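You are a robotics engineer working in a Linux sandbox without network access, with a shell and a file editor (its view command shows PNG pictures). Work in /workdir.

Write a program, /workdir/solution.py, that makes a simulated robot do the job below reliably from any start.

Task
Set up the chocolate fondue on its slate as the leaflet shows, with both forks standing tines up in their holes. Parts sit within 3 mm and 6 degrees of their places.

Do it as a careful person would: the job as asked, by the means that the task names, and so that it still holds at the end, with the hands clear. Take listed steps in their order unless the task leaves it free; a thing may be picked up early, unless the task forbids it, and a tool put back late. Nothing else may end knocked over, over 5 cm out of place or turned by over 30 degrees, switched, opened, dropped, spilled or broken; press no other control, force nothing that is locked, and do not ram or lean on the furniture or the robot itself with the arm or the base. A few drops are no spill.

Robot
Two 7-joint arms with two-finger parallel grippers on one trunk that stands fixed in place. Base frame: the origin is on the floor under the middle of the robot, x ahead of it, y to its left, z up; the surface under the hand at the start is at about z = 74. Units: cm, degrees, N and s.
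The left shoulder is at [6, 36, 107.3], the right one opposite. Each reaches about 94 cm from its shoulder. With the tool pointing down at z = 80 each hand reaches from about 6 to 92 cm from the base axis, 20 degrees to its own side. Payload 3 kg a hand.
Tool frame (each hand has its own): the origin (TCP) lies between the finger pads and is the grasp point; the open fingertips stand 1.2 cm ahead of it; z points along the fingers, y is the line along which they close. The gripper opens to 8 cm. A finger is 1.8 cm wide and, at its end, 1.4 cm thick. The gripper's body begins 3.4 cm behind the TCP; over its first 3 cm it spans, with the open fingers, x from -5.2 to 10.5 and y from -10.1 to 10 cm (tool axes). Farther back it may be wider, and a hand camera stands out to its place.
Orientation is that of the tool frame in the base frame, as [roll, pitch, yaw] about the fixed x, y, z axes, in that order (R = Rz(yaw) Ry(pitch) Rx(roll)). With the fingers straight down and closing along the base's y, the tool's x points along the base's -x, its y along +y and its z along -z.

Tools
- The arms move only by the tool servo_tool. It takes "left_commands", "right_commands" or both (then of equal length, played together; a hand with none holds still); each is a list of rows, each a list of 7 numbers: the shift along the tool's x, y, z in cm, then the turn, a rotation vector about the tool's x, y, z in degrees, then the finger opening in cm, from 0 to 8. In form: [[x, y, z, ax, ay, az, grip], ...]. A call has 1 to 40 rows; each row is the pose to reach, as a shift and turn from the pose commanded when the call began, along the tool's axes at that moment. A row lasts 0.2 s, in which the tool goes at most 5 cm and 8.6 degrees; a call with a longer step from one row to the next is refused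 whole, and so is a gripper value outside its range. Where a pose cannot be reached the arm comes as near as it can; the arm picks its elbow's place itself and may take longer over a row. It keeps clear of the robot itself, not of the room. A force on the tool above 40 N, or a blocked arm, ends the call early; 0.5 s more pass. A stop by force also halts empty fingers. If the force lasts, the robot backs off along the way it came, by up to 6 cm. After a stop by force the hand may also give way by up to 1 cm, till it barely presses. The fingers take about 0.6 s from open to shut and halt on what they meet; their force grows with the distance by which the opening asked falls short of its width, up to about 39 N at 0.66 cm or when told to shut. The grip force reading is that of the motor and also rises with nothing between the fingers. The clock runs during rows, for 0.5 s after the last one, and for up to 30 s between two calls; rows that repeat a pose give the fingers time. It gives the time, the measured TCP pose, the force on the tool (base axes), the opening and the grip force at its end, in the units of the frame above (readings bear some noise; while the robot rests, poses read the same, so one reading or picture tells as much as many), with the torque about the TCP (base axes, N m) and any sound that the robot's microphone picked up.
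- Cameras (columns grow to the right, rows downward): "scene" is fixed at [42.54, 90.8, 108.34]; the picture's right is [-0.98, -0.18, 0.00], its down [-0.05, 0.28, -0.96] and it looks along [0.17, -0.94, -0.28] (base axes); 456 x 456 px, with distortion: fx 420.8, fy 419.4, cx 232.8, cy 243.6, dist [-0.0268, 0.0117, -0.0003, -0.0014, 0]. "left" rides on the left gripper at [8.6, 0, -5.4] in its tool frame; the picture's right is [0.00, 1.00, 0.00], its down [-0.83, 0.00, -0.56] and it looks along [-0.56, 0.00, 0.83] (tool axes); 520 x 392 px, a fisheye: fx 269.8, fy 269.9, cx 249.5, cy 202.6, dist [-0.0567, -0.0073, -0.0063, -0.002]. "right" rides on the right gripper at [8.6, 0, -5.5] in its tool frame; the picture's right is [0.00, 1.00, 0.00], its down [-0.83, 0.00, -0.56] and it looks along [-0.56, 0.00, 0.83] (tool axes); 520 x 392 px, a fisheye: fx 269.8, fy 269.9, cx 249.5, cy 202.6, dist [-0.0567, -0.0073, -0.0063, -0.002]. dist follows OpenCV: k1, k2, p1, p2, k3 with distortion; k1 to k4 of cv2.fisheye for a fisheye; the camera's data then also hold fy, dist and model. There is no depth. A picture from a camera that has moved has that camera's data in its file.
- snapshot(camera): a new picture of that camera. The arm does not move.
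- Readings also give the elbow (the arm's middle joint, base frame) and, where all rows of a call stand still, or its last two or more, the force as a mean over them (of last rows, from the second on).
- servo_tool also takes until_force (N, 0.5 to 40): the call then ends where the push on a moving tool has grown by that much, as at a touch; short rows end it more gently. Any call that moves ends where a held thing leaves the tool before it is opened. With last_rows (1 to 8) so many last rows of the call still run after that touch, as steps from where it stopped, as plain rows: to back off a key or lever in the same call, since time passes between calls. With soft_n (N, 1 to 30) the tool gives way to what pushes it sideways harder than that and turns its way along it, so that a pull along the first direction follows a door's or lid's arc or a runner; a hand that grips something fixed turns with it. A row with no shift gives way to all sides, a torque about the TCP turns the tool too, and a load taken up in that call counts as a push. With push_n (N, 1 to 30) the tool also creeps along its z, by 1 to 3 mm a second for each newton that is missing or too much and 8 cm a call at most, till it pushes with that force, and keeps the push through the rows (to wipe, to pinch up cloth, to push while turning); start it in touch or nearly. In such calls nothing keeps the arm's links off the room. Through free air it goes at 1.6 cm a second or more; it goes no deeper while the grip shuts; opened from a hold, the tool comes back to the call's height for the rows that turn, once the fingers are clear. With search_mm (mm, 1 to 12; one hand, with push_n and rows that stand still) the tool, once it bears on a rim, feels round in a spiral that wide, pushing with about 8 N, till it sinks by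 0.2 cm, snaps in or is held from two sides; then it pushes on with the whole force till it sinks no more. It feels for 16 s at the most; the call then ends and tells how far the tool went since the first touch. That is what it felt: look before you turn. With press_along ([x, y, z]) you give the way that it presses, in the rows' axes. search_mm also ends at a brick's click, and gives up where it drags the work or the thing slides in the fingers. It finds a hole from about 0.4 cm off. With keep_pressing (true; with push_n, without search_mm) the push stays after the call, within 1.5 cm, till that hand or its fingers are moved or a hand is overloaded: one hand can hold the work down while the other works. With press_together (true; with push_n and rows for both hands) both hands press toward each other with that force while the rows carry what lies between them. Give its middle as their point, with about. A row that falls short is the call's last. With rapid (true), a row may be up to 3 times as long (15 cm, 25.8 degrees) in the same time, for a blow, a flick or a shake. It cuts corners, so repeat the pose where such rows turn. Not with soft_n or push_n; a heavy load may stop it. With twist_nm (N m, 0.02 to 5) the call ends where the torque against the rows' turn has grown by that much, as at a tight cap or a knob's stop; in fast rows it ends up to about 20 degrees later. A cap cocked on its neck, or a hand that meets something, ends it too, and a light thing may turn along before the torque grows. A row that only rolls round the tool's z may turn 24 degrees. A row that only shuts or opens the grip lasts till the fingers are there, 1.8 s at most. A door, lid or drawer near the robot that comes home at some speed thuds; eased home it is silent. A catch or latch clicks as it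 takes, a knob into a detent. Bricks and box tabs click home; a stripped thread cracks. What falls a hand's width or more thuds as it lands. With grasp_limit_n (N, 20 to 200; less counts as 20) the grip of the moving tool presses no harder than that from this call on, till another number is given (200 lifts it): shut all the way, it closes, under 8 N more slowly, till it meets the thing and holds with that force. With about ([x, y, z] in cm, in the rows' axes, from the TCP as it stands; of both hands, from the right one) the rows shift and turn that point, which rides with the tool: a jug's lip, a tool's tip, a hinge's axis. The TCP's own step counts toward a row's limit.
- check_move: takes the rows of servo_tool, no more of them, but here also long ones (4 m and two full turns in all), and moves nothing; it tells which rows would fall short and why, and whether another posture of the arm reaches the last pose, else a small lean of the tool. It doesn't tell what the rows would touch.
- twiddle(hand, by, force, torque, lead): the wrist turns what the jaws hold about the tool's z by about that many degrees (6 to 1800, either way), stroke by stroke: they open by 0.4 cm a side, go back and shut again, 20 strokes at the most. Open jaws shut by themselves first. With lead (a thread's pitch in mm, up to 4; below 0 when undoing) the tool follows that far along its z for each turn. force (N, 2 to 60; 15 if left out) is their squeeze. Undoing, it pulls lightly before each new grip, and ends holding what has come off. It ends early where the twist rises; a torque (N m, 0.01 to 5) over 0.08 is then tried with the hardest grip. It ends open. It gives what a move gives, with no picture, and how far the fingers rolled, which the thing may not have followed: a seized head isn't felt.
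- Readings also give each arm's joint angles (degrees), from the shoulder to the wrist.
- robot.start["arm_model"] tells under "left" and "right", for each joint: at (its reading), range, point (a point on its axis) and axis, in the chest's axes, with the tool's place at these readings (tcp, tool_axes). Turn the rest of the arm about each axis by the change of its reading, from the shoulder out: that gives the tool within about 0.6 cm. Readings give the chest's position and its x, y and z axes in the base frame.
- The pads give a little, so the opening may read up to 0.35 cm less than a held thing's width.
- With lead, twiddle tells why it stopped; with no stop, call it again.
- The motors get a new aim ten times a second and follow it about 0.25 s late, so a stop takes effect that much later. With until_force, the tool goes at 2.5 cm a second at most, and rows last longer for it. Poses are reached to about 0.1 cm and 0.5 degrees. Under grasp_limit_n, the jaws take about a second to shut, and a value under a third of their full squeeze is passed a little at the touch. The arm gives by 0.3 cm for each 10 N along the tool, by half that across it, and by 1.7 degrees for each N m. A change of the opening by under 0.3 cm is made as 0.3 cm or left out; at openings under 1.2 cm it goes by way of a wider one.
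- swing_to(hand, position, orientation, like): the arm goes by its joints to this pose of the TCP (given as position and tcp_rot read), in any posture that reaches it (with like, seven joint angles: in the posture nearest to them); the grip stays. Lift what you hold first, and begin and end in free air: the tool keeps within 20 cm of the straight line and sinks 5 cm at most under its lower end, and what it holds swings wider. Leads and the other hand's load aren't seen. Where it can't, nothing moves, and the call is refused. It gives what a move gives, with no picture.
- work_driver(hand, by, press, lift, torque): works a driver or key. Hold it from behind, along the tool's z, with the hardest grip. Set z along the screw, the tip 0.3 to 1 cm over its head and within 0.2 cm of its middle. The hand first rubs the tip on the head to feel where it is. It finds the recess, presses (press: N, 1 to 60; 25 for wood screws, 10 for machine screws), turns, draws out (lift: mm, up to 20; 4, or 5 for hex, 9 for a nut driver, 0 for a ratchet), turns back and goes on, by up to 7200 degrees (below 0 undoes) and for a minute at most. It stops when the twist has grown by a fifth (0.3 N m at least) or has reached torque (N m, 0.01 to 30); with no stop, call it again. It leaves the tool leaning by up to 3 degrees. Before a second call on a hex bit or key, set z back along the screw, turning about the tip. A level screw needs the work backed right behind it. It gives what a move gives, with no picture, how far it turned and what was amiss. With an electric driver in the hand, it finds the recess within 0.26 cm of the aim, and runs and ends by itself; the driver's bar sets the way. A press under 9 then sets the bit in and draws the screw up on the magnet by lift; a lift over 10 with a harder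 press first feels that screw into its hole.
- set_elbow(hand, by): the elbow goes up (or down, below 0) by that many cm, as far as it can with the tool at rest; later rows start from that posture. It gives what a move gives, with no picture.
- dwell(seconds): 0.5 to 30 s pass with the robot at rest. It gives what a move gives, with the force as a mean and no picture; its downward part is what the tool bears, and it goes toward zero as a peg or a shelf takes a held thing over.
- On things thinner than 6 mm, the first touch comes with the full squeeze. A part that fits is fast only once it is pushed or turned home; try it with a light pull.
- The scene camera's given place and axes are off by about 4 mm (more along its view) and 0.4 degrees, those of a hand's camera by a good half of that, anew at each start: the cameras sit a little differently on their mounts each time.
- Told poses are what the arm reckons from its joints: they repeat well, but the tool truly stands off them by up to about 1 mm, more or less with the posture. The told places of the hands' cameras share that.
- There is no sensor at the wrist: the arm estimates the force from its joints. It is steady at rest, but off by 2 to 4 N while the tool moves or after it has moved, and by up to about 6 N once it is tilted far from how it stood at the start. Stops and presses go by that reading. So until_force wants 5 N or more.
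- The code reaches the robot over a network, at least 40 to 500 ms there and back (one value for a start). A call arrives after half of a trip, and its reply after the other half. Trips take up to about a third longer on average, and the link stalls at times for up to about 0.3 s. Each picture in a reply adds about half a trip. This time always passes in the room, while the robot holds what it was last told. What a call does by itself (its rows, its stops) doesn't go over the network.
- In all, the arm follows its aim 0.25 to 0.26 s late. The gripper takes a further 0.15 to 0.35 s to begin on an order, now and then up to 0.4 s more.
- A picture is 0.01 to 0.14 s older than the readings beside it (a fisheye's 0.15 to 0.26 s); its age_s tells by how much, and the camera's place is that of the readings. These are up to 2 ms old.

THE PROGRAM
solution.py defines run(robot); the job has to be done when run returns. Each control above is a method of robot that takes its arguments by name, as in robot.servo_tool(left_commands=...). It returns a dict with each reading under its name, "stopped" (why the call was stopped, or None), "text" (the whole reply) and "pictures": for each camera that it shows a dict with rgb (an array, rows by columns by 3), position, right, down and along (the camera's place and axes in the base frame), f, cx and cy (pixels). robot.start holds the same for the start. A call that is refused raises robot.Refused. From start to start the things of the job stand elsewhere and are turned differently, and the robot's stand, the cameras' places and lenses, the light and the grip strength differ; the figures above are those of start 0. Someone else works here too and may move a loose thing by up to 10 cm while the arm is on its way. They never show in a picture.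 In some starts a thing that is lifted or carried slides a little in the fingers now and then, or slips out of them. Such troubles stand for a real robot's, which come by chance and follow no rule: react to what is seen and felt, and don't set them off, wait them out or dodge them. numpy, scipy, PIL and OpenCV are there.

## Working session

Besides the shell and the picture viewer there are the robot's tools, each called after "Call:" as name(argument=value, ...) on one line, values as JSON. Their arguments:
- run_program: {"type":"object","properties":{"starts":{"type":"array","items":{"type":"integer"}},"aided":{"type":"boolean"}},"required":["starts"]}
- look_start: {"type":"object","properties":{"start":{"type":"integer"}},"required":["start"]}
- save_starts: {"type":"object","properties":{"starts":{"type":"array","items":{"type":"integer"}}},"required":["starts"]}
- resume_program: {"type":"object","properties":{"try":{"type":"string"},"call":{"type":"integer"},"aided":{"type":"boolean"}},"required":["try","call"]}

Start 0 reads:
t: 0.0
left_position: [59.56, 32.34, 108.5]
left_tcp_rot: [180.0, 0.0, -180.0]
left_contact_force: [0.0, 0.0, 0.0]
left_wrist_torque: [0.0, 0.0, 0.0]
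left_gripper_width: 7.99
left_finger_force: 0.0
left_joint angles: [3.5, -2.4, 0.4, 119.3, 0.0, 63.1, 3.9]
left_elbow: [12.9, 35.5, 139.21]
right_position: [54.57, -19.2, 106.81]
right_tcp_rot: [180.0, 0.0, 180.0]
right_contact_force: [0.0, 0.0, 0.0]
right_wrist_torque: [0.0, 0.0, 0.0]
right_gripper_width: 7.99
right_finger_force: 0.0
right_joint angles: [13.7, -5.5, 5.3, 125.4, 0.6, 60.1, 18.7]
right_elbow: [10.79, -34.01, 139.5]
chest position: [-0.0, -0.0, 107.3]
chest axes: [[1.0, -0.0002, 0.0], [0.0002, 1.0, 0.0], [0.0, 0.0, 1.0]]
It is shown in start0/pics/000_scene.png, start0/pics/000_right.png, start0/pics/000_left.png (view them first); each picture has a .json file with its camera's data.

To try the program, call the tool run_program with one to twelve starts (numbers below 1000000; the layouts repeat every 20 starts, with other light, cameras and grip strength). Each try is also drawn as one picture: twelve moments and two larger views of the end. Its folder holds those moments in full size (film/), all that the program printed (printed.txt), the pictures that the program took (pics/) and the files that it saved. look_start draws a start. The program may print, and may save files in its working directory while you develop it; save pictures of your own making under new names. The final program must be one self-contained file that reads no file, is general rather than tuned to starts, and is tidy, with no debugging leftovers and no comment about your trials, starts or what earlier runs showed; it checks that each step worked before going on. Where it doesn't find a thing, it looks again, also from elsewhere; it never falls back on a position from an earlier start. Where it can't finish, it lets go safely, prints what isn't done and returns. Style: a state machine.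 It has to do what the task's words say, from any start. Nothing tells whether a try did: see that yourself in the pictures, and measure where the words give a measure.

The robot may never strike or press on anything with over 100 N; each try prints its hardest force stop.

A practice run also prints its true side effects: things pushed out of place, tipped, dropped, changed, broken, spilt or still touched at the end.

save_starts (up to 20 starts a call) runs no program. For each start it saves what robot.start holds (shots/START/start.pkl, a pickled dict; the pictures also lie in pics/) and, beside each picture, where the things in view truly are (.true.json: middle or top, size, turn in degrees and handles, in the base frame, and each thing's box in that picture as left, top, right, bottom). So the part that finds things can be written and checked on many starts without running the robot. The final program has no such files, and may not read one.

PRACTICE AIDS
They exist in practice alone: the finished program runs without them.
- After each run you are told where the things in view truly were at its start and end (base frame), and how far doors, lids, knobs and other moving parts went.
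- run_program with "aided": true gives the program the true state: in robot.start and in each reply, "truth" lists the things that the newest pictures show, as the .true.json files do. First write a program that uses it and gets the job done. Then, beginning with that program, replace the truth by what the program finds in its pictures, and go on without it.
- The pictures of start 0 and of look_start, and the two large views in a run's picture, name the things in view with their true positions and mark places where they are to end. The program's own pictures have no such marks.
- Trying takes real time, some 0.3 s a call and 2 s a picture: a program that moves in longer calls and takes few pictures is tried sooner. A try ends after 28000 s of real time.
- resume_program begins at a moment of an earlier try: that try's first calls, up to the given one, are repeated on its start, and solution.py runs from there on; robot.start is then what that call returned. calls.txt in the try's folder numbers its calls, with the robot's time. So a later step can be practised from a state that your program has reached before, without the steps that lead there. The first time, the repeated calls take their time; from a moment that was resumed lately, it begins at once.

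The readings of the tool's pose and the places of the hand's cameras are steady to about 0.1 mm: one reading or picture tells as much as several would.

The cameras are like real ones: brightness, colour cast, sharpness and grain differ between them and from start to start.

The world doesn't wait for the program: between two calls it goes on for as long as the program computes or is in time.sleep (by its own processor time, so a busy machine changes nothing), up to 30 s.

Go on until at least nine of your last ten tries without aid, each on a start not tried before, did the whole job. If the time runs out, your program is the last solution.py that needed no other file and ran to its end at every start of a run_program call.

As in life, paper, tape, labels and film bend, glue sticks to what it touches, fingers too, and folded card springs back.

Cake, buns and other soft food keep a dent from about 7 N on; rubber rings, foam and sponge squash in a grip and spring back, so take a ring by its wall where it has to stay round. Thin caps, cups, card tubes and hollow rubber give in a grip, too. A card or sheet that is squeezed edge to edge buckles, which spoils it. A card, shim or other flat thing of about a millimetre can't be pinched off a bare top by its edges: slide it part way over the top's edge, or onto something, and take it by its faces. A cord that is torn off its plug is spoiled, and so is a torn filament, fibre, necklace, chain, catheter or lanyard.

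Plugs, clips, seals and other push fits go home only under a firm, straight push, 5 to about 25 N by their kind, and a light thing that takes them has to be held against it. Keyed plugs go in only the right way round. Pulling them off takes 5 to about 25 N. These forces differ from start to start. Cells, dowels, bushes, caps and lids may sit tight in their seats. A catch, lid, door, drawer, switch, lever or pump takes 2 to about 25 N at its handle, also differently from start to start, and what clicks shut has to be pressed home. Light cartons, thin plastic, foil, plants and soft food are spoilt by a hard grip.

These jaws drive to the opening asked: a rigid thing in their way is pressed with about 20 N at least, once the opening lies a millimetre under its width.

```bash
cd /workdir; ls -laR . | head -50; cat start0/pics/*.json; nproc; python3 -c "import sys,cv2,scipy,numpy;print(sys.version,cv2.__version__,scipy.__version__,numpy.__version__)"; pip list 2>/dev/null
```

```text
.:
total 16
drwxr-xr-x  4 agent agent 4096 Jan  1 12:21 .
drwxr-xr-x 22 root  root  4096 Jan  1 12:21 ..
drwxr-xr-x  2 agent agent 4096 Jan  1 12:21 pics
drwxr-xr-x  3 agent agent 4096 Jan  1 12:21 start0

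./pics:
total 8
drwxr-xr-x 2 agent agent 4096 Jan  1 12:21 .
drwxr-xr-x 4 agent agent 4096 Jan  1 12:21 ..

./start0:
total 12
drwxr-xr-x 3 agent agent 4096 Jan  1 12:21 .
drwxr-xr-x 4 agent agent 4096 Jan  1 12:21 ..
drwxr-xr-x 2 agent agent 4096 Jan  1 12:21 pics

./start0/pics:
total 912
drwxr-xr-x 2 agent agent   4096 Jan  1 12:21 .
drwxr-xr-x 3 agent agent   4096 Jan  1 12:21 ..
-rw-r--r-- 1 agent agent    272 Jan  1  1970 000_left.json
-rw-r--r-- 1 agent agent 307727 Jan  1  1970 000_left.png
-rw-r--r-- 1 agent agent    271 Jan  1  1970 000_right.json
-rw-r--r-- 1 agent agent 282126 Jan  1  1970 000_right.png
-rw-r--r-- 1 agent agent    276 Jan  1  1970 000_scene.json
-rw-r--r-- 1 agent agent 317303 Jan  1  1970 000_scene.png
{"position": [51.01, 32.4, 114.01], "right": [-0.0001, 1.0, -0.0015], "down": [0.8261, 0.0009, 0.5634], "along": [0.5634, -0.0012, -0.8261], "f": 269.8, "cx": 249.5, "cy": 202.6, "fy": 269.9, "dist": [-0.0567, -0.0073, -0.0063, -0.002], "model": "fisheye", "age_s": 0.218}{"position": [45.97, -19.1, 112.28], "right": [0.0003, 1.0, -0.0016], "down": [0.8266, 0.0006, 0.5628], "along": [0.5628, -0.0014, -0.8266], "f": 269.8, "cx": 249.5, "cy": 202.6, "fy": 269.9, "dist": [-0.0567, -0.0073, -0.0063, -0.002], "model": "fisheye", "age_s": 0.19}{"position": [42.54, 90.8, 108.34], "right": [-0.9842, -0.1768, 0.0], "down": [-0.0503, 0.2802, -0.9586], "along": [0.1695, -0.9435, -0.2847], "f": 420.8, "cx": 232.8, "cy": 243.6, "fy": 419.4, "dist": [-0.0268, 0.0117, -0.0003, -0.0014, 0], "model": "radial", "age_s": 0.017}2
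3.13.15 (main, Aug  5 2026, 12:25:43) [GCC 15.3.0] 4.12.0 1.16.1 2.3.5
```

View /workdir/start0/pics/000_scene.png

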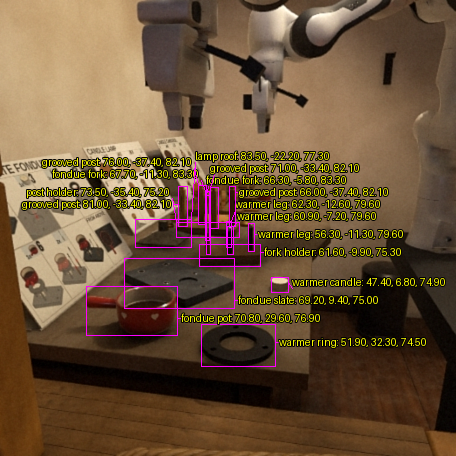

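View /workdir/start0/pics/000_right.png

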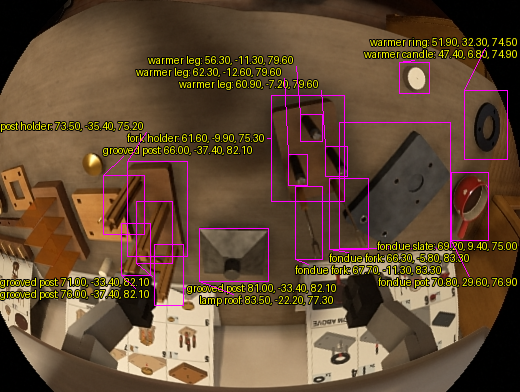

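View /workdir/start0/pics/000_left.png

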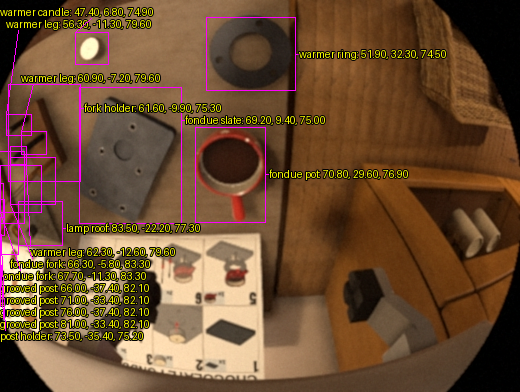

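Call:
save_starts(starts=[0,1,2,3,4,5,6,7,8,9,10,11,12,13,14,15,16,17,18,19])

```text
shots/0: start.pkl, pics/000_scene.true.json, pics/000_right.true.json, pics/000_left.true.json
shots/1: start.pkl, pics/000_scene.true.json, pics/000_right.true.json, pics/000_left.true.json
shots/2: start.pkl, pics/000_scene.true.json, pics/000_right.true.json, pics/000_left.true.json
shots/3: start.pkl, pics/000_scene.true.json, pics/000_right.true.json, pics/000_left.true.json
shots/4: start.pkl, pics/000_scene.true.json, pics/000_right.true.json, pics/000_left.true.json
shots/5: start.pkl, pics/000_scene.true.json, pics/000_right.true.json, pics/000_left.true.json
shots/6: start.pkl, pics/000_scene.true.json, pics/000_right.true.json, pics/000_left.true.json
shots/7: start.pkl, pics/000_scene.true.json, pics/000_right.true.json, pics/000_left.true.json
shots/8: start.pkl, pics/000_scene.true.json, pics/000_right.true.json, pics/000_left.true.json
shots/9: start.pkl, pics/000_scene.true.json, pics/000_right.true.json, pics/000_left.true.json
shots/10: start.pkl, pics/000_scene.true.json, pics/000_right.true.json, pics/000_left.true.json
shots/11: start.pkl, pics/000_scene.true.json, pics/000_right.true.json, pics/000_left.true.json
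shots/12: start.pkl, pics/000_scene.true.json, pics/000_right.true.json, pics/000_left.true.json
shots/13: start.pkl, pics/000_scene.true.json, pics/000_right.true.json, pics/000_left.true.json
shots/14: start.pkl, pics/000_scene.true.json, pics/000_right.true.json, pics/000_left.true.json
shots/15: start.pkl, pics/000_scene.true.json, pics/000_right.true.json, pics/000_left.true.json
shots/16: start.pkl, pics/000_scene.true.json, pics/000_right.true.json, pics/000_left.true.json
shots/17: start.pkl, pics/000_scene.true.json, pics/000_right.true.json, pics/000_left.true.json
shots/18: start.pkl, pics/000_scene.true.json, pics/000_right.true.json, pics/000_left.true.json
shots/19: start.pkl, pics/000_scene.true.json, pics/000_right.true.json, pics/000_left.true.json
```

Call:
look_start(start=1)

```text
t: 0.0
left_position: [49.84, 16.33, 108.45]
left_tcp_rot: [180.0, 0.1, 179.9]
left_contact_force: [0.0, 0.0, 0.0]
left_wrist_torque: [0.0, 0.0, 0.0]
left_gripper_width: 8.0
left_finger_force: 0.1
left_joint angles: [17.6, -12.1, 6.3, 130.1, 1.4, 61.9, 22.9]
left_elbow: [7.11, 34.7, 139.9]
right_position: [49.02, -19.48, 105.59]
right_tcp_rot: [180.0, 0.0, -180.0]
right_contact_force: [0.0, 0.0, 0.0]
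right_wrist_torque: [0.0, 0.0, 0.0]
right_gripper_width: 8.0
right_finger_force: 0.2
right_joint angles: [12.7, -14.0, 8.0, 136.4, 2.3, 57.5, 19.2]
right_elbow: [6.0, -34.8, 139.89]
chest position: [-0.01, 0.0, 107.3]
chest axes: [[1.0, -0.0002, 0.0], [0.0002, 1.0, 0.0], [0.0, 0.0, 1.0]]
pictures: runs/002_start1/pics/000_scene.png, runs/002_start1/pics/000_right.png, runs/002_start1/pics/000_left.png
```

```bash
cd /workdir; ls -R shots/0 runs; cat shots/0/pics/000_scene.true.json; echo; cat shots/0/pics/000_right.true.json; echo; python3 -c "
import pickle
s=pickle.load(open('shots/0/start.pkl','rb'))
for k,v in s.items():
    if k=='pictures':
        for c,p in v.items(): print(c,{kk:(vv if kk!='rgb' else vv.shape) for kk,vv in p.items()})
    else: print(k,repr(v))
"
```

```text
runs:
002_start1

runs/002_start1:
pics

runs/002_start1/pics:
000_left.json
000_left.png
000_right.json
000_right.png
000_scene.json
000_scene.png

shots/0:
pics
start.pkl

shots/0/pics:
000_left.json
000_left.png
000_left.true.json
000_right.json
000_right.png
000_right.true.json
000_scene.json
000_scene.png
000_scene.true.json
{"time_s": 0.0, "things": [{"name": "fondue slate", "centre": [69.2, 9.4, 75.0], "size": [21.0, 14.0, 2.0], "yaw": -32.0, "tilt": 0, "foot_top_z": [74.0, 76.0], "box": [124, 258, 234, 308]}, {"name": "warmer leg", "centre": [60.9, -7.2, 79.6], "size": [1.4, 1.4, 7.8], "yaw": -75.0, "tilt": 0, "foot_top_z": [75.7, 83.5], "box": [227, 226, 233, 254]}, {"name": "warmer leg", "centre": [62.3, -12.6, 79.6], "size": [1.4, 1.4, 7.8], "yaw": -75.0, "tilt": 0, "foot_top_z": [75.7, 83.5], "box": [226, 221, 231, 247]}, {"name": "warmer leg", "centre": [56.3, -11.3, 79.6], "size": [1.4, 1.4, 7.8], "yaw": -75.0, "tilt": 0, "foot_top_z": [75.7, 83.5], "box": [248, 223, 254, 251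]}, {"name": "fondue fork", "centre": [66.3, -5.8, 83.3], "size": [1.1, 1.1, 16.2], "yaw": -75.0, "tilt": 0, "foot_top_z": [75.2, 91.4], "box": [206, 195, 210, 254]}, {"name": "fondue fork", "centre": [67.7, -11.3, 83.3], "size": [1.1, 1.1, 16.2], "yaw": -75.0, "tilt": 0, "foot_top_z": [75.2, 91.4], "box": [205, 191, 209, 240]}, {"name": "warmer candle", "centre": [47.4, 6.8, 74.9], "size": [3.8, 3.8, 1.8], "yaw": 64.0, "tilt": 0, "foot_top_z": [74.0, 75.8], "box": [271, 277, 288, 292]}, {"name": "warmer ring", "centre": [51.9, 32.3, 74.5], "size": [11.5, 11.7, 1.0], "yaw": -15.0, "tilt": 0, "foot_top_z": [74.0, 75.0], "box": [201, 324, 275, 366]}, {"name": "fondue pot", "centre": [70.8, 29.6, 76.9], "size": [10.0, 15.2, 5.7], "yaw": 97.0, "tilt": 0, "foot_top_z": [74.0, 79.7], "box": [86, 286, 177, 335]}, {"name": "grooved post", "centre": [66.0, -37.4, 82.1], "size": [1.8, 1.8, 13.7], "yaw": 90.0, "tilt": 0, "foot_top_z": [75.3, 89.0], "box": [229, 186, 235, 226]}, {"name": "grooved post", "centre": [71.0, -33.4, 82.1], "size": [1.8, 1.8, 13.7], "yaw": 180.0, "tilt": 0, "foot_top_z": [75.3, 89.0], "box": [210, 187, 218, 228]}, {"name": "fork holder", "centre": [61.6, -9.9, 75.3], "size": [9.0, 15.0, 2.6], "yaw": -75.0, "tilt": 0, "foot_top_z": [74.0, 76.6], "box": [199, 244, 260, 266]}, {"name": "grooved post", "centre": [76.0, -37.4, 82.1], "size": [1.8, 1.8, 13.7], "yaw": 90.0, "tilt": 0, "foot_top_z": [75.3, 89.0], "box": [198, 185, 206, 224]}, {"name": "grooved post", "centre": [81.0, -33.4, 82.1], "size": [1.8, 1.8, 13.7], "yaw": 90.0, "tilt": 0, "foot_top_z": [75.3, 89.0], "box": [178, 186, 187, 226]}, {"name": "post holder", "centre": [73.5, -35.4, 75.2], "size": [7.5, 19.0, 2.4], "yaw": -90.0, "tilt": 0, "foot_top_z": [74.0, 76.4], "box": [176, 222, 239, 237]},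 {"name": "lamp roof", "centre": [83.5, -22.2, 77.3], "size": [12.4, 12.4, 6.6], "yaw": -92.0, "tilt": 0, "foot_top_z": [74.0, 80.6], "box": [135, 219, 191, 247]}]}
{"time_s": 0.0, "things": [{"name": "fondue slate", "centre": [69.2, 9.4, 75.0], "size": [21.0, 14.0, 2.0], "yaw": -32.0, "tilt": 0, "foot_top_z": [74.0, 76.0], "box": [339, 122, 450, 248]}, {"name": "warmer leg", "centre": [60.9, -7.2, 79.6], "size": [1.4, 1.4, 7.8], "yaw": -75.0, "tilt": 0, "foot_top_z": [75.7, 83.5], "box": [325, 146, 347, 176]}, {"name": "warmer leg", "centre": [62.3, -12.6, 79.6], "size": [1.4, 1.4, 7.8], "yaw": -75.0, "tilt": 0, "foot_top_z": [75.7, 83.5], "box": [288, 154, 307, 185]}, {"name": "warmer leg", "centre": [56.3, -11.3, 79.6], "size": [1.4, 1.4, 7.8], "yaw": -75.0, "tilt": 0, "foot_top_z": [75.7, 83.5], "box": [300, 114, 322, 141]}, {"name": "fondue fork", "centre": [66.3, -5.8, 83.3], "size": [1.1, 1.1, 16.2], "yaw": -75.0, "tilt": 0, "foot_top_z": [75.2, 91.4], "box": [329, 178, 368, 249]}, {"name": "fondue fork", "centre": [67.7, -11.3, 83.3], "size": [1.1, 1.1, 16.2], "yaw": -75.0, "tilt": 0, "foot_top_z": [75.2, 91.4], "box": [295, 186, 322, 259]}, {"name": "warmer candle", "centre": [47.4, 6.8, 74.9], "size": [3.8, 3.8, 1.8], "yaw": 64.0, "tilt": 0, "foot_top_z": [74.0, 75.8], "box": [399, 62, 429, 93]}, {"name": "warmer ring", "centre": [51.9, 32.3, 74.5], "size": [11.5, 11.7, 1.0], "yaw": -15.0, "tilt": 0, "foot_top_z": [74.0, 75.0], "box": [464, 90, 507, 159]}, {"name": "fondue pot", "centre": [70.8, 29.6, 76.9], "size": [10.0, 15.2, 5.7], "yaw": 97.0, "tilt": 0, "foot_top_z": [74.0, 79.7], "box": [451, 172, 488, 240]}, {"name": "grooved post", "centre": [66.0, -37.4, 82.1], "size": [1.8, 1.8, 13.7], "yaw": 90.0, "tilt": 0, "foot_top_z": [75.3, 89.0], "box": [103, 175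, 144, 234]}, {"name": "grooved post", "centre": [71.0, -33.4, 82.1], "size": [1.8, 1.8, 13.7], "yaw": 180.0, "tilt": 0, "foot_top_z": [75.3, 89.0], "box": [136, 201, 172, 263]}, {"name": "fork holder", "centre": [61.6, -9.9, 75.3], "size": [9.0, 15.0, 2.6], "yaw": -75.0, "tilt": 0, "foot_top_z": [74.0, 76.6], "box": [271, 95, 344, 201]}, {"name": "grooved post", "centre": [76.0, -37.4, 82.1], "size": [1.8, 1.8, 13.7], "yaw": 90.0, "tilt": 0, "foot_top_z": [75.3, 89.0], "box": [121, 223, 150, 275]}, {"name": "grooved post", "centre": [81.0, -33.4, 82.1], "size": [1.8, 1.8, 13.7], "yaw": 90.0, "tilt": 0, "foot_top_z": [75.3, 89.0], "box": [154, 244, 183, 305]}, {"name": "post holder", "centre": [73.5, -35.4, 75.2], "size": [7.5, 19.0, 2.4], "yaw": -90.0, "tilt": 0, "foot_top_z": [74.0, 76.4], "box": [127, 161, 187, 256]}, {"name": "lamp roof", "centre": [83.5, -22.2, 77.3], "size": [12.4, 12.4, 6.6], "yaw": -92.0, "tilt": 0, "foot_top_z": [74.0, 80.6], "box": [199, 228, 268, 281]}]}
stopped None
text 't: 0.0\nleft_position: [59.56, 32.34, 108.5]\nleft_tcp_rot: [180.0, 0.0, -180.0]\nleft_contact_force: [0.0, 0.0, 0.0]\nleft_wrist_torque: [0.0, 0.0, 0.0]\nleft_gripper_width: 7.99\nleft_finger_force: 0.0\nleft_joint angles: [3.5, -2.4, 0.4, 119.3, 0.0, 63.1, 3.9]\nleft_elbow: [12.9, 35.5, 139.21]\nright_position: [54.57, -19.2, 106.81]\nright_tcp_rot: [180.0, 0.0, 180.0]\nright_contact_force: [0.0, 0.0, 0.0]\nright_wrist_torque: [0.0, 0.0, 0.0]\nright_gripper_width: 7.99\nright_finger_force: 0.0\nright_joint angles: [13.7, -5.5, 5.3, 125.4, 0.6, 60.1, 18.7]\nright_elbow: [10.79, -34.01, 139.5]\nchest position: [-0.0, -0.0, 107.3]\nchest axes: [[1.0, -0.0002, 0.0], [0.0002, 1.0, 0.0], [0.0, 0.0, 1.0]]'
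t 0.0
left_position [59.56, 32.34, 108.5]
left_tcp_rot [180.0, 0.0, -180.0]
left_contact_force [0.0, 0.0, 0.0]
left_wrist_torque [0.0, 0.0, 0.0]
left_gripper_width 7.99
left_finger_force 0.0
left_joint angles [3.5, -2.4, 0.4, 119.3, 0.0, 63.1, 3.9]
left_elbow [12.9, 35.5, 139.21]
right_position [54.57, -19.2, 106.81]
right_tcp_rot [180.0, 0.0, 180.0]
right_contact_force [0.0, 0.0, 0.0]
right_wrist_torque [0.0, 0.0, 0.0]
right_gripper_width 7.99
right_finger_force 0.0
right_joint angles [13.7, -5.5, 5.3, 125.4, 0.6, 60.1, 18.7]
right_elbow [10.79, -34.01, 139.5]
chest position [-0.0, -0.0, 107.3]
chest axes [[1.0, -0.0002, 0.0], [0.0002, 1.0, 0.0], [0.0, 0.0, 1.0]]
scene {'position': array([ 42.54,  90.8 , 108.34]), 'right': array([-0.9842, -0.1768,  0.    ]), 'down': array([-0.0503,  0.2802, -0.9586]), 'along': array([ 0.1695, -0.9435, -0.2847]), 'f': 420.8, 'cx': 232.8, 'cy': 243.6, 'fy': 419.4, 'dist': array([-0.0268,  0.0117, -0.0003, -0.0014,  0.    ]), 'model': 'radial', 'age_s': 0.017, 'rgb': (456, 456, 3)}
right {'position': array([ 45.97, -19.1 , 112.28]), 'right': array([ 3.0e-04,  1.0e+00, -1.6e-03]), 'down': array([8.266e-01, 6.000e-04, 5.628e-01]), 'along': array([ 0.5628, -0.0014, -0.8266]), 'f': 269.8, 'cx': 249.5, 'cy': 202.6, 'fy': 269.9, 'dist': array([-0.0567, -0.0073, -0.0063, -0.002 ]), 'model': 'fisheye', 'age_s': 0.19, 'rgb': (392, 520, 3)}
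left {'position': array([ 51.01,  32.4 , 114.01]), 'right': array([-1.0e-04,  1.0e+00, -1.5e-03]), 'down': array([0.8261, 0.0009, 0.5634]), 'along': array([ 0.5634, -0.0012, -0.8261]), 'f': 269.8, 'cx': 249.5, 'cy': 202.6, 'fy': 269.9, 'dist': array([-0.0567, -0.0073, -0.0063, -0.002 ]), 'model': 'fisheye', 'age_s': 0.218, 'rgb': (392, 520, 3)}
arm_model {'left': {'at': [3.51, -2.45, 0.4, 119.34, 0.03, 63.07, 3.92], 'range': [[-164.0, 164.0], [-99.0, 99.0], [-164.0, 164.0], [6.0, 174.0], [-164.0, 164.0], [-33.0, 179.0], [-209.0, 119.0]], 'point': [[6.0, 36.0, 0.0], [6.0, 36.0, 0.0], [4.65, 36.08, 31.57], [12.88, 35.52, 31.92], [50.77, 32.93, 21.92], [50.77, 32.93, 21.92], [59.55, 32.33, 11.22]], 'axis': [[0.0, 0.0, -1.0], [0.0613, 0.9981, 0.0], [0.0426, -0.0026, -0.9991], [0.0682, 0.9977, 0.0003], [-0.8898, 0.0607, 0.4523], [0.068, 0.9977, -0.0001], [-0.0007, 0.0002, 1.0]], 'slides': [False, False, False, False, False, False, False], 'tcp': [59.56, 32.33, 1.22], 'tool_axes': [[-1.0, -0.0004, -0.0007], [-0.0004, 1.0, -0.0002], [0.0007, -0.0002, -1.0]]}, 'right': {'at': [13.67, -5.46, 5.31, 125.39, 0.57, 60.08, 18.68], 'range': [[-164.0, 164.0], [-99.0, 99.0], [-164.0, 164.0], [6.0, 174.0], [-164.0, 164.0], [-33.0, 179.0], [-209.0, 119.0]], 'point': [[6.0, -36.0, 0.0], [6.0, -36.0, 0.0], [3.08, -36.71, 31.46], [10.84, -34.04, 32.24], [46.24, -21.99, 20.22], [46.24, -21.99, 20.22], [54.57, -19.17, 9.52]], 'axis': [[0.0, 0.0, 1.0], [-0.2363, 0.9717, 0.0], [-0.0925, -0.0225, 0.9955], [-0.3249, 0.9457, -0.0088], [0.8209, 0.2773, -0.4992], [-0.3201, 0.9474, -0.0001], [-0.0004, -0.0003, -1.0]], 'slides': [False, False, False, False, False, False, False], 'tcp': [54.57, -19.18, -0.48], 'tool_axes': [[-1.0, 0.0001, 0.0004], [0.0001, 1.0, -0.0003], [-0.0004, -0.0003, -1.0]]}}
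```

View /workdir/runs/002_start1/pics/000_scene.png

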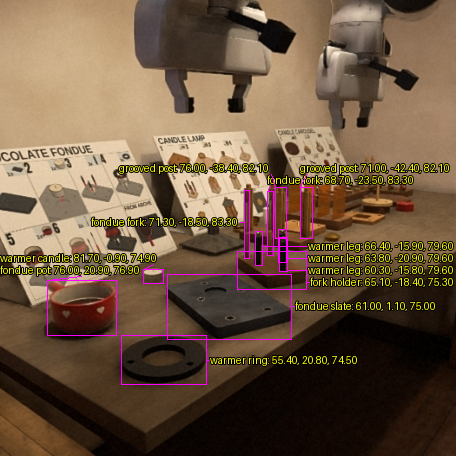

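```bash
cd /workdir; mkdir -p tmp; cat > mont.py <<'E'
import pickle,cv2,numpy as np,json
for cam in ['scene','left','right']:
  for part in range(2):
    ims=[]
    for i in range(part*10,part*10+10):
        s=pickle.load(open(f'shots/{i}/start.pkl','rb'))
        im=s['pictures'][cam]['rgb'][:,:,::-1].copy()
        cv2.putText(im,str(i),(5,25),0,1,(0,255,0),2)
        ims.append(im)
    ims+= [np.zeros_like(im)]*2
    cv2.imwrite(f'tmp/m_{cam}_{part}.png',np.vstack([np.hstack(ims[r*4:r*4+4]) for r in range(3)]))
for i in range(20):
    th={}
    s=pickle.load(open(f'shots/{i}/start.pkl','rb'))
    print('==',i,s['left_position'],s['right_position'],s['pictures']['scene']['position'])
    for cam in ['scene','left','right']:
        for t in json.load(open(f'shots/{i}/pics/000_{cam}.true.json'))['things']:
            th[(t['name'],tuple(t['centre']))]=t
    print('; '.join(f"{k[0].split()[-1]} {k[1][0]},{k[1][1]},{k[1][2]} y{t['yaw']:.0f}" for k,t in sorted(th.items()) if k[0].split()[0] in('fondue','warmer','fork')))
    print('   other',sorted(set(k[0] for k in th if k[0].split()[0] not in('fondue','warmer','fork'))))
E
python3 mont.py
```

```text
== 0 [59.56, 32.34, 108.5] [54.57, -19.2, 106.81] [ 42.54  90.8  108.34]
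fork 66.3,-5.8,83.3 y-75; fork 67.7,-11.3,83.3 y-75; pot 70.8,29.6,76.9 y97; slate 69.2,9.4,75.0 y-32; holder 61.6,-9.9,75.3 y-75; candle 47.4,6.8,74.9 y64; leg 56.3,-11.3,79.6 y-75; leg 60.9,-7.2,79.6 y-75; leg 62.3,-12.6,79.6 y-75; ring 51.9,32.3,74.5 y-15
   other ['grooved post', 'lamp roof', 'post holder']
== 1 [49.84, 16.33, 108.45] [49.02, -19.48, 105.59] [  9.47  62.19 107.75]
fork 68.7,-23.5,83.3 y-118; fork 71.3,-18.5,83.3 y-118; pot 76.0,20.9,76.9 y86; slate 61.0,1.1,75.0 y158; holder 65.1,-18.4,75.3 y-118; candle 81.7,-0.9,74.9 y73; leg 60.3,-15.8,79.6 y-118; leg 63.8,-20.9,79.6 y-118; leg 66.4,-15.9,79.6 y-118; ring 55.4,20.8,74.5 y-115
   other ['grooved post']
== 2 [64.59, 24.09, 98.35] [50.6, -22.28, 103.56] [ 20.4   75.35 107.58]
fork 67.4,-24.5,83.3 y-106; fork 69.0,-19.2,83.3 y-106; leaflet 92.8,6.4,87.3 y-89; pot 70.3,21.9,76.9 y-175; slate 65.0,0.8,75.0 y-79; holder 62.9,-20.3,75.3 y-106; candle 50.7,-8.4,74.9 y14; leg 57.7,-18.8,79.6 y-106; leg 62.2,-23.0,79.6 y-106; leg 63.7,-17.6,79.6 y-106; ring 50.7,24.4,74.5 y-112
   other ['grooved post', 'post holder']
== 3 [62.13, 17.54, 108.12] [57.9, -30.36, 98.42] [ 22.4   72.03 112.57]
fork 71.8,-17.9,83.3 y-65; fork 74.2,-23.0,83.3 y-65; pot 77.0,18.7,76.9 y-92; slate 72.3,-0.5,75.0 y156; holder 68.0,-22.8,75.3 y-65; candle 52.0,1.4,74.9 y66; leg 63.0,-25.1,79.6 y-65; leg 66.8,-20.3,79.6 y-65; leg 69.2,-25.3,79.6 y-65; ring 60.5,18.2,74.5 y-92
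   other ['chimney cap', 'grooved post', 'post holder']
== 4 [56.13, 17.86, 108.47] [51.0, -22.45, 107.37] [ 36.13  82.86 120.58]
fork 62.8,-16.0,83.3 y-88; fork 63.0,-21.6,83.3 y-88; pot 72.3,18.0,76.9 y171; slate 72.2,-1.1,75.0 y-7; holder 57.4,-19.1,75.3 y-88; candle 55.6,-2.5,74.9 y71; leg 51.9,-19.3,79.6 y-88; leg 57.3,-16.3,79.6 y-88; leg 57.5,-21.9,79.6 y-88; ring 53.7,26.2,74.5 y-52
   other ['grooved post', 'post holder']
== 5 [49.1, 20.55, 99.97] [52.85, -34.76, 107.36] [ 21.59 -76.45 112.38]
fork 75.0,-26.8,83.3 y-99; fork 75.9,-21.3,83.3 y-99; pot 72.1,22.5,76.9 y-94; slate 59.1,2.3,75.0 y-3; holder 70.0,-23.2,75.3 y-99; candle 55.1,-15.9,74.9 y-109; leg 64.6,-22.4,79.6 y-99; leg 69.6,-26.0,79.6 y-99; leg 70.4,-20.4,79.6 y-99; ring 51.7,21.2,74.5 y-90
   other ['chimney cap', 'grooved post', 'post holder']
== 6 [48.03, 20.48, 98.12] [52.68, -21.26, 106.22] [ 30.35 -76.46 105.64]
fork 72.1,-15.4,83.3 y-80; fork 73.1,-20.9,83.3 y-80; pot 72.9,22.2,76.9 y-107; slate 65.3,2.6,75.0 y23; holder 67.2,-19.1,75.3 y-80; candle 48.2,-17.8,74.9 y-8; leg 61.7,-20.0,79.6 y-80; leg 66.7,-16.3,79.6 y-80; leg 67.6,-21.8,79.6 y-80; ring 55.6,26.0,74.5 y90
   other ['grooved post', 'lamp roof', 'post holder']
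== 7 [48.43, 17.0, 108.54] [63.85, -23.55, 101.01] [ 29.18  73.38 120.64]
fork 69.3,-16.7,83.3 y-63; fork 71.9,-21.6,83.3 y-63; pot 64.1,21.4,76.9 y-176; slate 69.0,2.5,75.0 y-8; holder 65.7,-21.7,75.3 y-63; candle 47.6,4.0,74.9 y143; leg 60.8,-24.2,79.6 y-63; leg 64.4,-19.2,79.6 y-63; leg 67.0,-24.2,79.6 y-63; ring 50.3,21.1,74.5 y90
   other ['grooved post', 'lamp roof', 'post holder']
== 8 [58.75, 36.25, 108.78] [51.03, -21.05, 107.34] [ -9.01 102.1  120.89]
fork 63.4,-19.8,83.3 y-113; fork 65.6,-14.7,83.3 y-113; pot 65.5,29.3,76.9 y-76; slate 74.0,5.0,75.0 y-158; holder 59.4,-15.1,75.3 y-113; candle 82.6,22.1,74.9 y119; leg 54.4,-13.0,79.6 y-113; leg 58.4,-17.7,79.6 y-113; leg 60.5,-12.5,79.6 y-113; ring 50.9,11.6,74.5 y158
   other ['chimney cap', 'grooved post', 'post holder']
== 9 [48.9, 16.35, 99.14] [54.8, -28.12, 102.11] [ 37.8   80.14 110.37]
fork 68.1,-13.5,83.3 y-86; fork 68.5,-19.0,83.3 y-86; pot 70.8,25.1,76.9 y136; slate 62.9,2.3,75.0 y-92; holder 62.8,-16.6,75.3 y-86; candle 75.9,9.3,74.9 y48; leg 57.3,-17.0,79.6 y-86; leg 62.6,-13.8,79.6 y-86; leg 63.0,-19.4,79.6 y-86; ring 50.5,22.8,74.5 y138
   other ['chimney cap', 'grooved post', 'post holder']
== 10 [59.31, 30.12, 102.32] [54.2, -19.86, 106.75] [  1.79 -91.89 133.43]
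fork 81.3,-11.0,83.3 y-86; fork 81.6,-16.6,83.3 y-86; pot 72.6,16.7,76.9 y-93; slate 71.9,1.0,75.0 y179; holder 76.0,-14.2,75.3 y-86; candle 54.3,0.9,74.9 y-166; leg 70.5,-14.5,79.6 y-86; leg 75.8,-11.4,79.6 y-86; leg 76.1,-17.0,79.6 y-86; ring 54.0,18.3,74.5 y99
   other ['grooved post']
== 11 [49.64, 13.75, 101.73] [51.61, -37.32, 103.62] [  6.2  -73.12 108.72]
fork 60.8,-25.6,83.3 y-69; fork 62.8,-30.8,83.3 y-69; pot 75.1,16.7,76.9 y89; slate 68.7,-2.4,75.0 y26; holder 56.7,-30.2,75.3 y-69; candle 48.1,-5.4,74.9 y1; leg 51.5,-32.1,79.6 y-69; leg 55.7,-27.6,79.6 y-69; leg 57.7,-32.8,79.6 y-69; ring 48.1,10.0,74.5 y-5
   other ['chimney cap', 'grooved post', 'post holder']
== 12 [51.26, 32.9, 104.01] [55.44, -18.5, 107.26] [ 35.95  89.93 113.54]
fork 65.5,-14.6,83.3 y-101; fork 66.6,-9.1,83.3 y-101; pot 73.4,35.1,76.9 y121; slate 73.4,14.0,75.0 y175; holder 60.7,-10.8,75.3 y-101; candle 57.1,-0.2,74.9 y55; leg 55.3,-9.8,79.6 y-101; leg 60.1,-13.6,79.6 y-101; leg 61.2,-8.1,79.6 y-101; ring 53.0,25.1,74.5 y-86
   other ['chimney cap', 'grooved post', 'post holder']
== 13 [58.42, 28.91, 103.02] [63.69, -21.7, 102.88] [  3.17 121.07 111.28]
fork 70.0,-11.2,83.3 y-96; fork 70.7,-5.6,83.3 y-96; pot 72.8,32.8,76.9 y96; slate 60.6,11.6,75.0 y-25; holder 64.9,-7.8,75.3 y-96; candle 43.7,7.3,74.9 y-5; leg 59.4,-7.2,79.6 y-96; leg 64.6,-10.5,79.6 y-96; leg 65.2,-5.0,79.6 y-96; ring 51.9,34.0,74.5 y25
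   other ['grooved post', 'lamp roof', 'post holder']
== 14 [59.19, 16.95, 106.73] [43.41, -31.34, 106.63] [ 16.36  65.47 120.1 ]
fork 71.7,-19.3,83.3 y-79; fork 72.8,-24.8,83.3 y-79; pot 70.7,14.7,76.9 y-100; slate 63.2,-4.9,75.0 y162; holder 66.8,-23.1,75.3 y-79; candle 49.3,-25.4,74.9 y134; leg 61.4,-24.1,79.6 y-79; leg 66.3,-20.3,79.6 y-79; leg 67.4,-25.8,79.6 y-79; ring 49.5,19.2,74.5 y96
   other ['grooved post']
== 15 [55.54, 15.69, 103.6] [52.02, -30.41, 105.02] [  21.54 -100.29  134.11]
fork 66.4,-18.3,83.3 y-78; fork 67.6,-23.7,83.3 y-78; pot 73.9,19.7,76.9 y43; slate 67.5,-2.7,75.0 y-90; holder 61.6,-22.2,75.3 y-78; candle 80.1,-13.2,74.9 y-64; leg 56.2,-23.4,79.6 y-78; leg 61.0,-19.4,79.6 y-78; leg 62.2,-24.9,79.6 y-78; ring 51.8,6.5,74.5 y86
   other ['chimney cap', 'grooved post', 'post holder']
== 16 [55.67, 24.53, 104.59] [53.81, -23.83, 105.06] [ 11.19  70.03 110.32]
fork 66.4,-15.7,83.3 y-74; fork 67.9,-21.1,83.3 y-74; pot 74.0,25.9,76.9 y19; slate 71.2,0.4,75.0 y-89; holder 61.8,-19.9,75.3 y-74; candle 54.7,7.7,74.9 y-127; leg 56.5,-21.4,79.6 y-74; leg 61.1,-17.2,79.6 y-74; leg 62.6,-22.6,79.6 y-74; ring 55.0,24.5,74.5 y21
   other ['chimney cap', 'grooved post', 'post holder']
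== 17 [57.66, 19.25, 102.93] [55.24, -33.16, 98.32] [  20.46 -107.27  117.04]
fork 70.4,-20.9,83.3 y-68; fork 72.5,-26.1,83.3 y-68; pot 76.5,21.8,76.9 y143; slate 71.2,-2.8,75.0 y67; holder 66.4,-25.5,75.3 y-68; candle 55.6,-10.0,74.9 y156; leg 61.3,-27.6,79.6 y-68; leg 65.3,-23.0,79.6 y-68; leg 67.4,-28.1,79.6 y-68; ring 53.6,18.6,74.5 y-87
   other ['chimney cap', 'grooved post', 'post holder']
== 18 [56.16, 11.23, 100.59] [51.35, -28.59, 107.56] [ 19.79  67.26 120.04]
fork 62.8,-29.5,83.3 y-108; fork 64.5,-24.2,83.3 y-108; leaflet 94.1,-2.4,87.3 y-89; pot 68.1,16.7,76.9 y-74; slate 65.5,-4.6,75.0 y44; holder 58.4,-25.2,75.3 y-108; candle 45.5,-1.7,74.9 y5; leg 53.2,-23.4,79.6 y-108; leg 57.5,-27.8,79.6 y-108; leg 59.3,-22.5,79.6 y-108; ring 51.0,15.6,74.5 y176
   other ['grooved post', 'post holder']
== 19 [49.47, 20.74, 102.84] [64.46, -16.17, 98.64] [  9.91 -91.38 112.21]
fork 77.7,-6.2,83.3 y-83; fork 78.4,-11.7,83.3 y-83; pot 77.7,33.9,76.9 y-84; slate 66.2,10.8,75.0 y-88; holder 72.6,-9.6,75.3 y-83; candle 57.2,-4.5,74.9 y-175; leg 67.1,-10.3,79.6 y-83; leg 72.3,-6.8,79.6 y-83; leg 72.9,-12.4,79.6 y-83; ring 59.3,32.4,74.5 y93
   other ['grooved post', 'lamp roof', 'post holder']
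```

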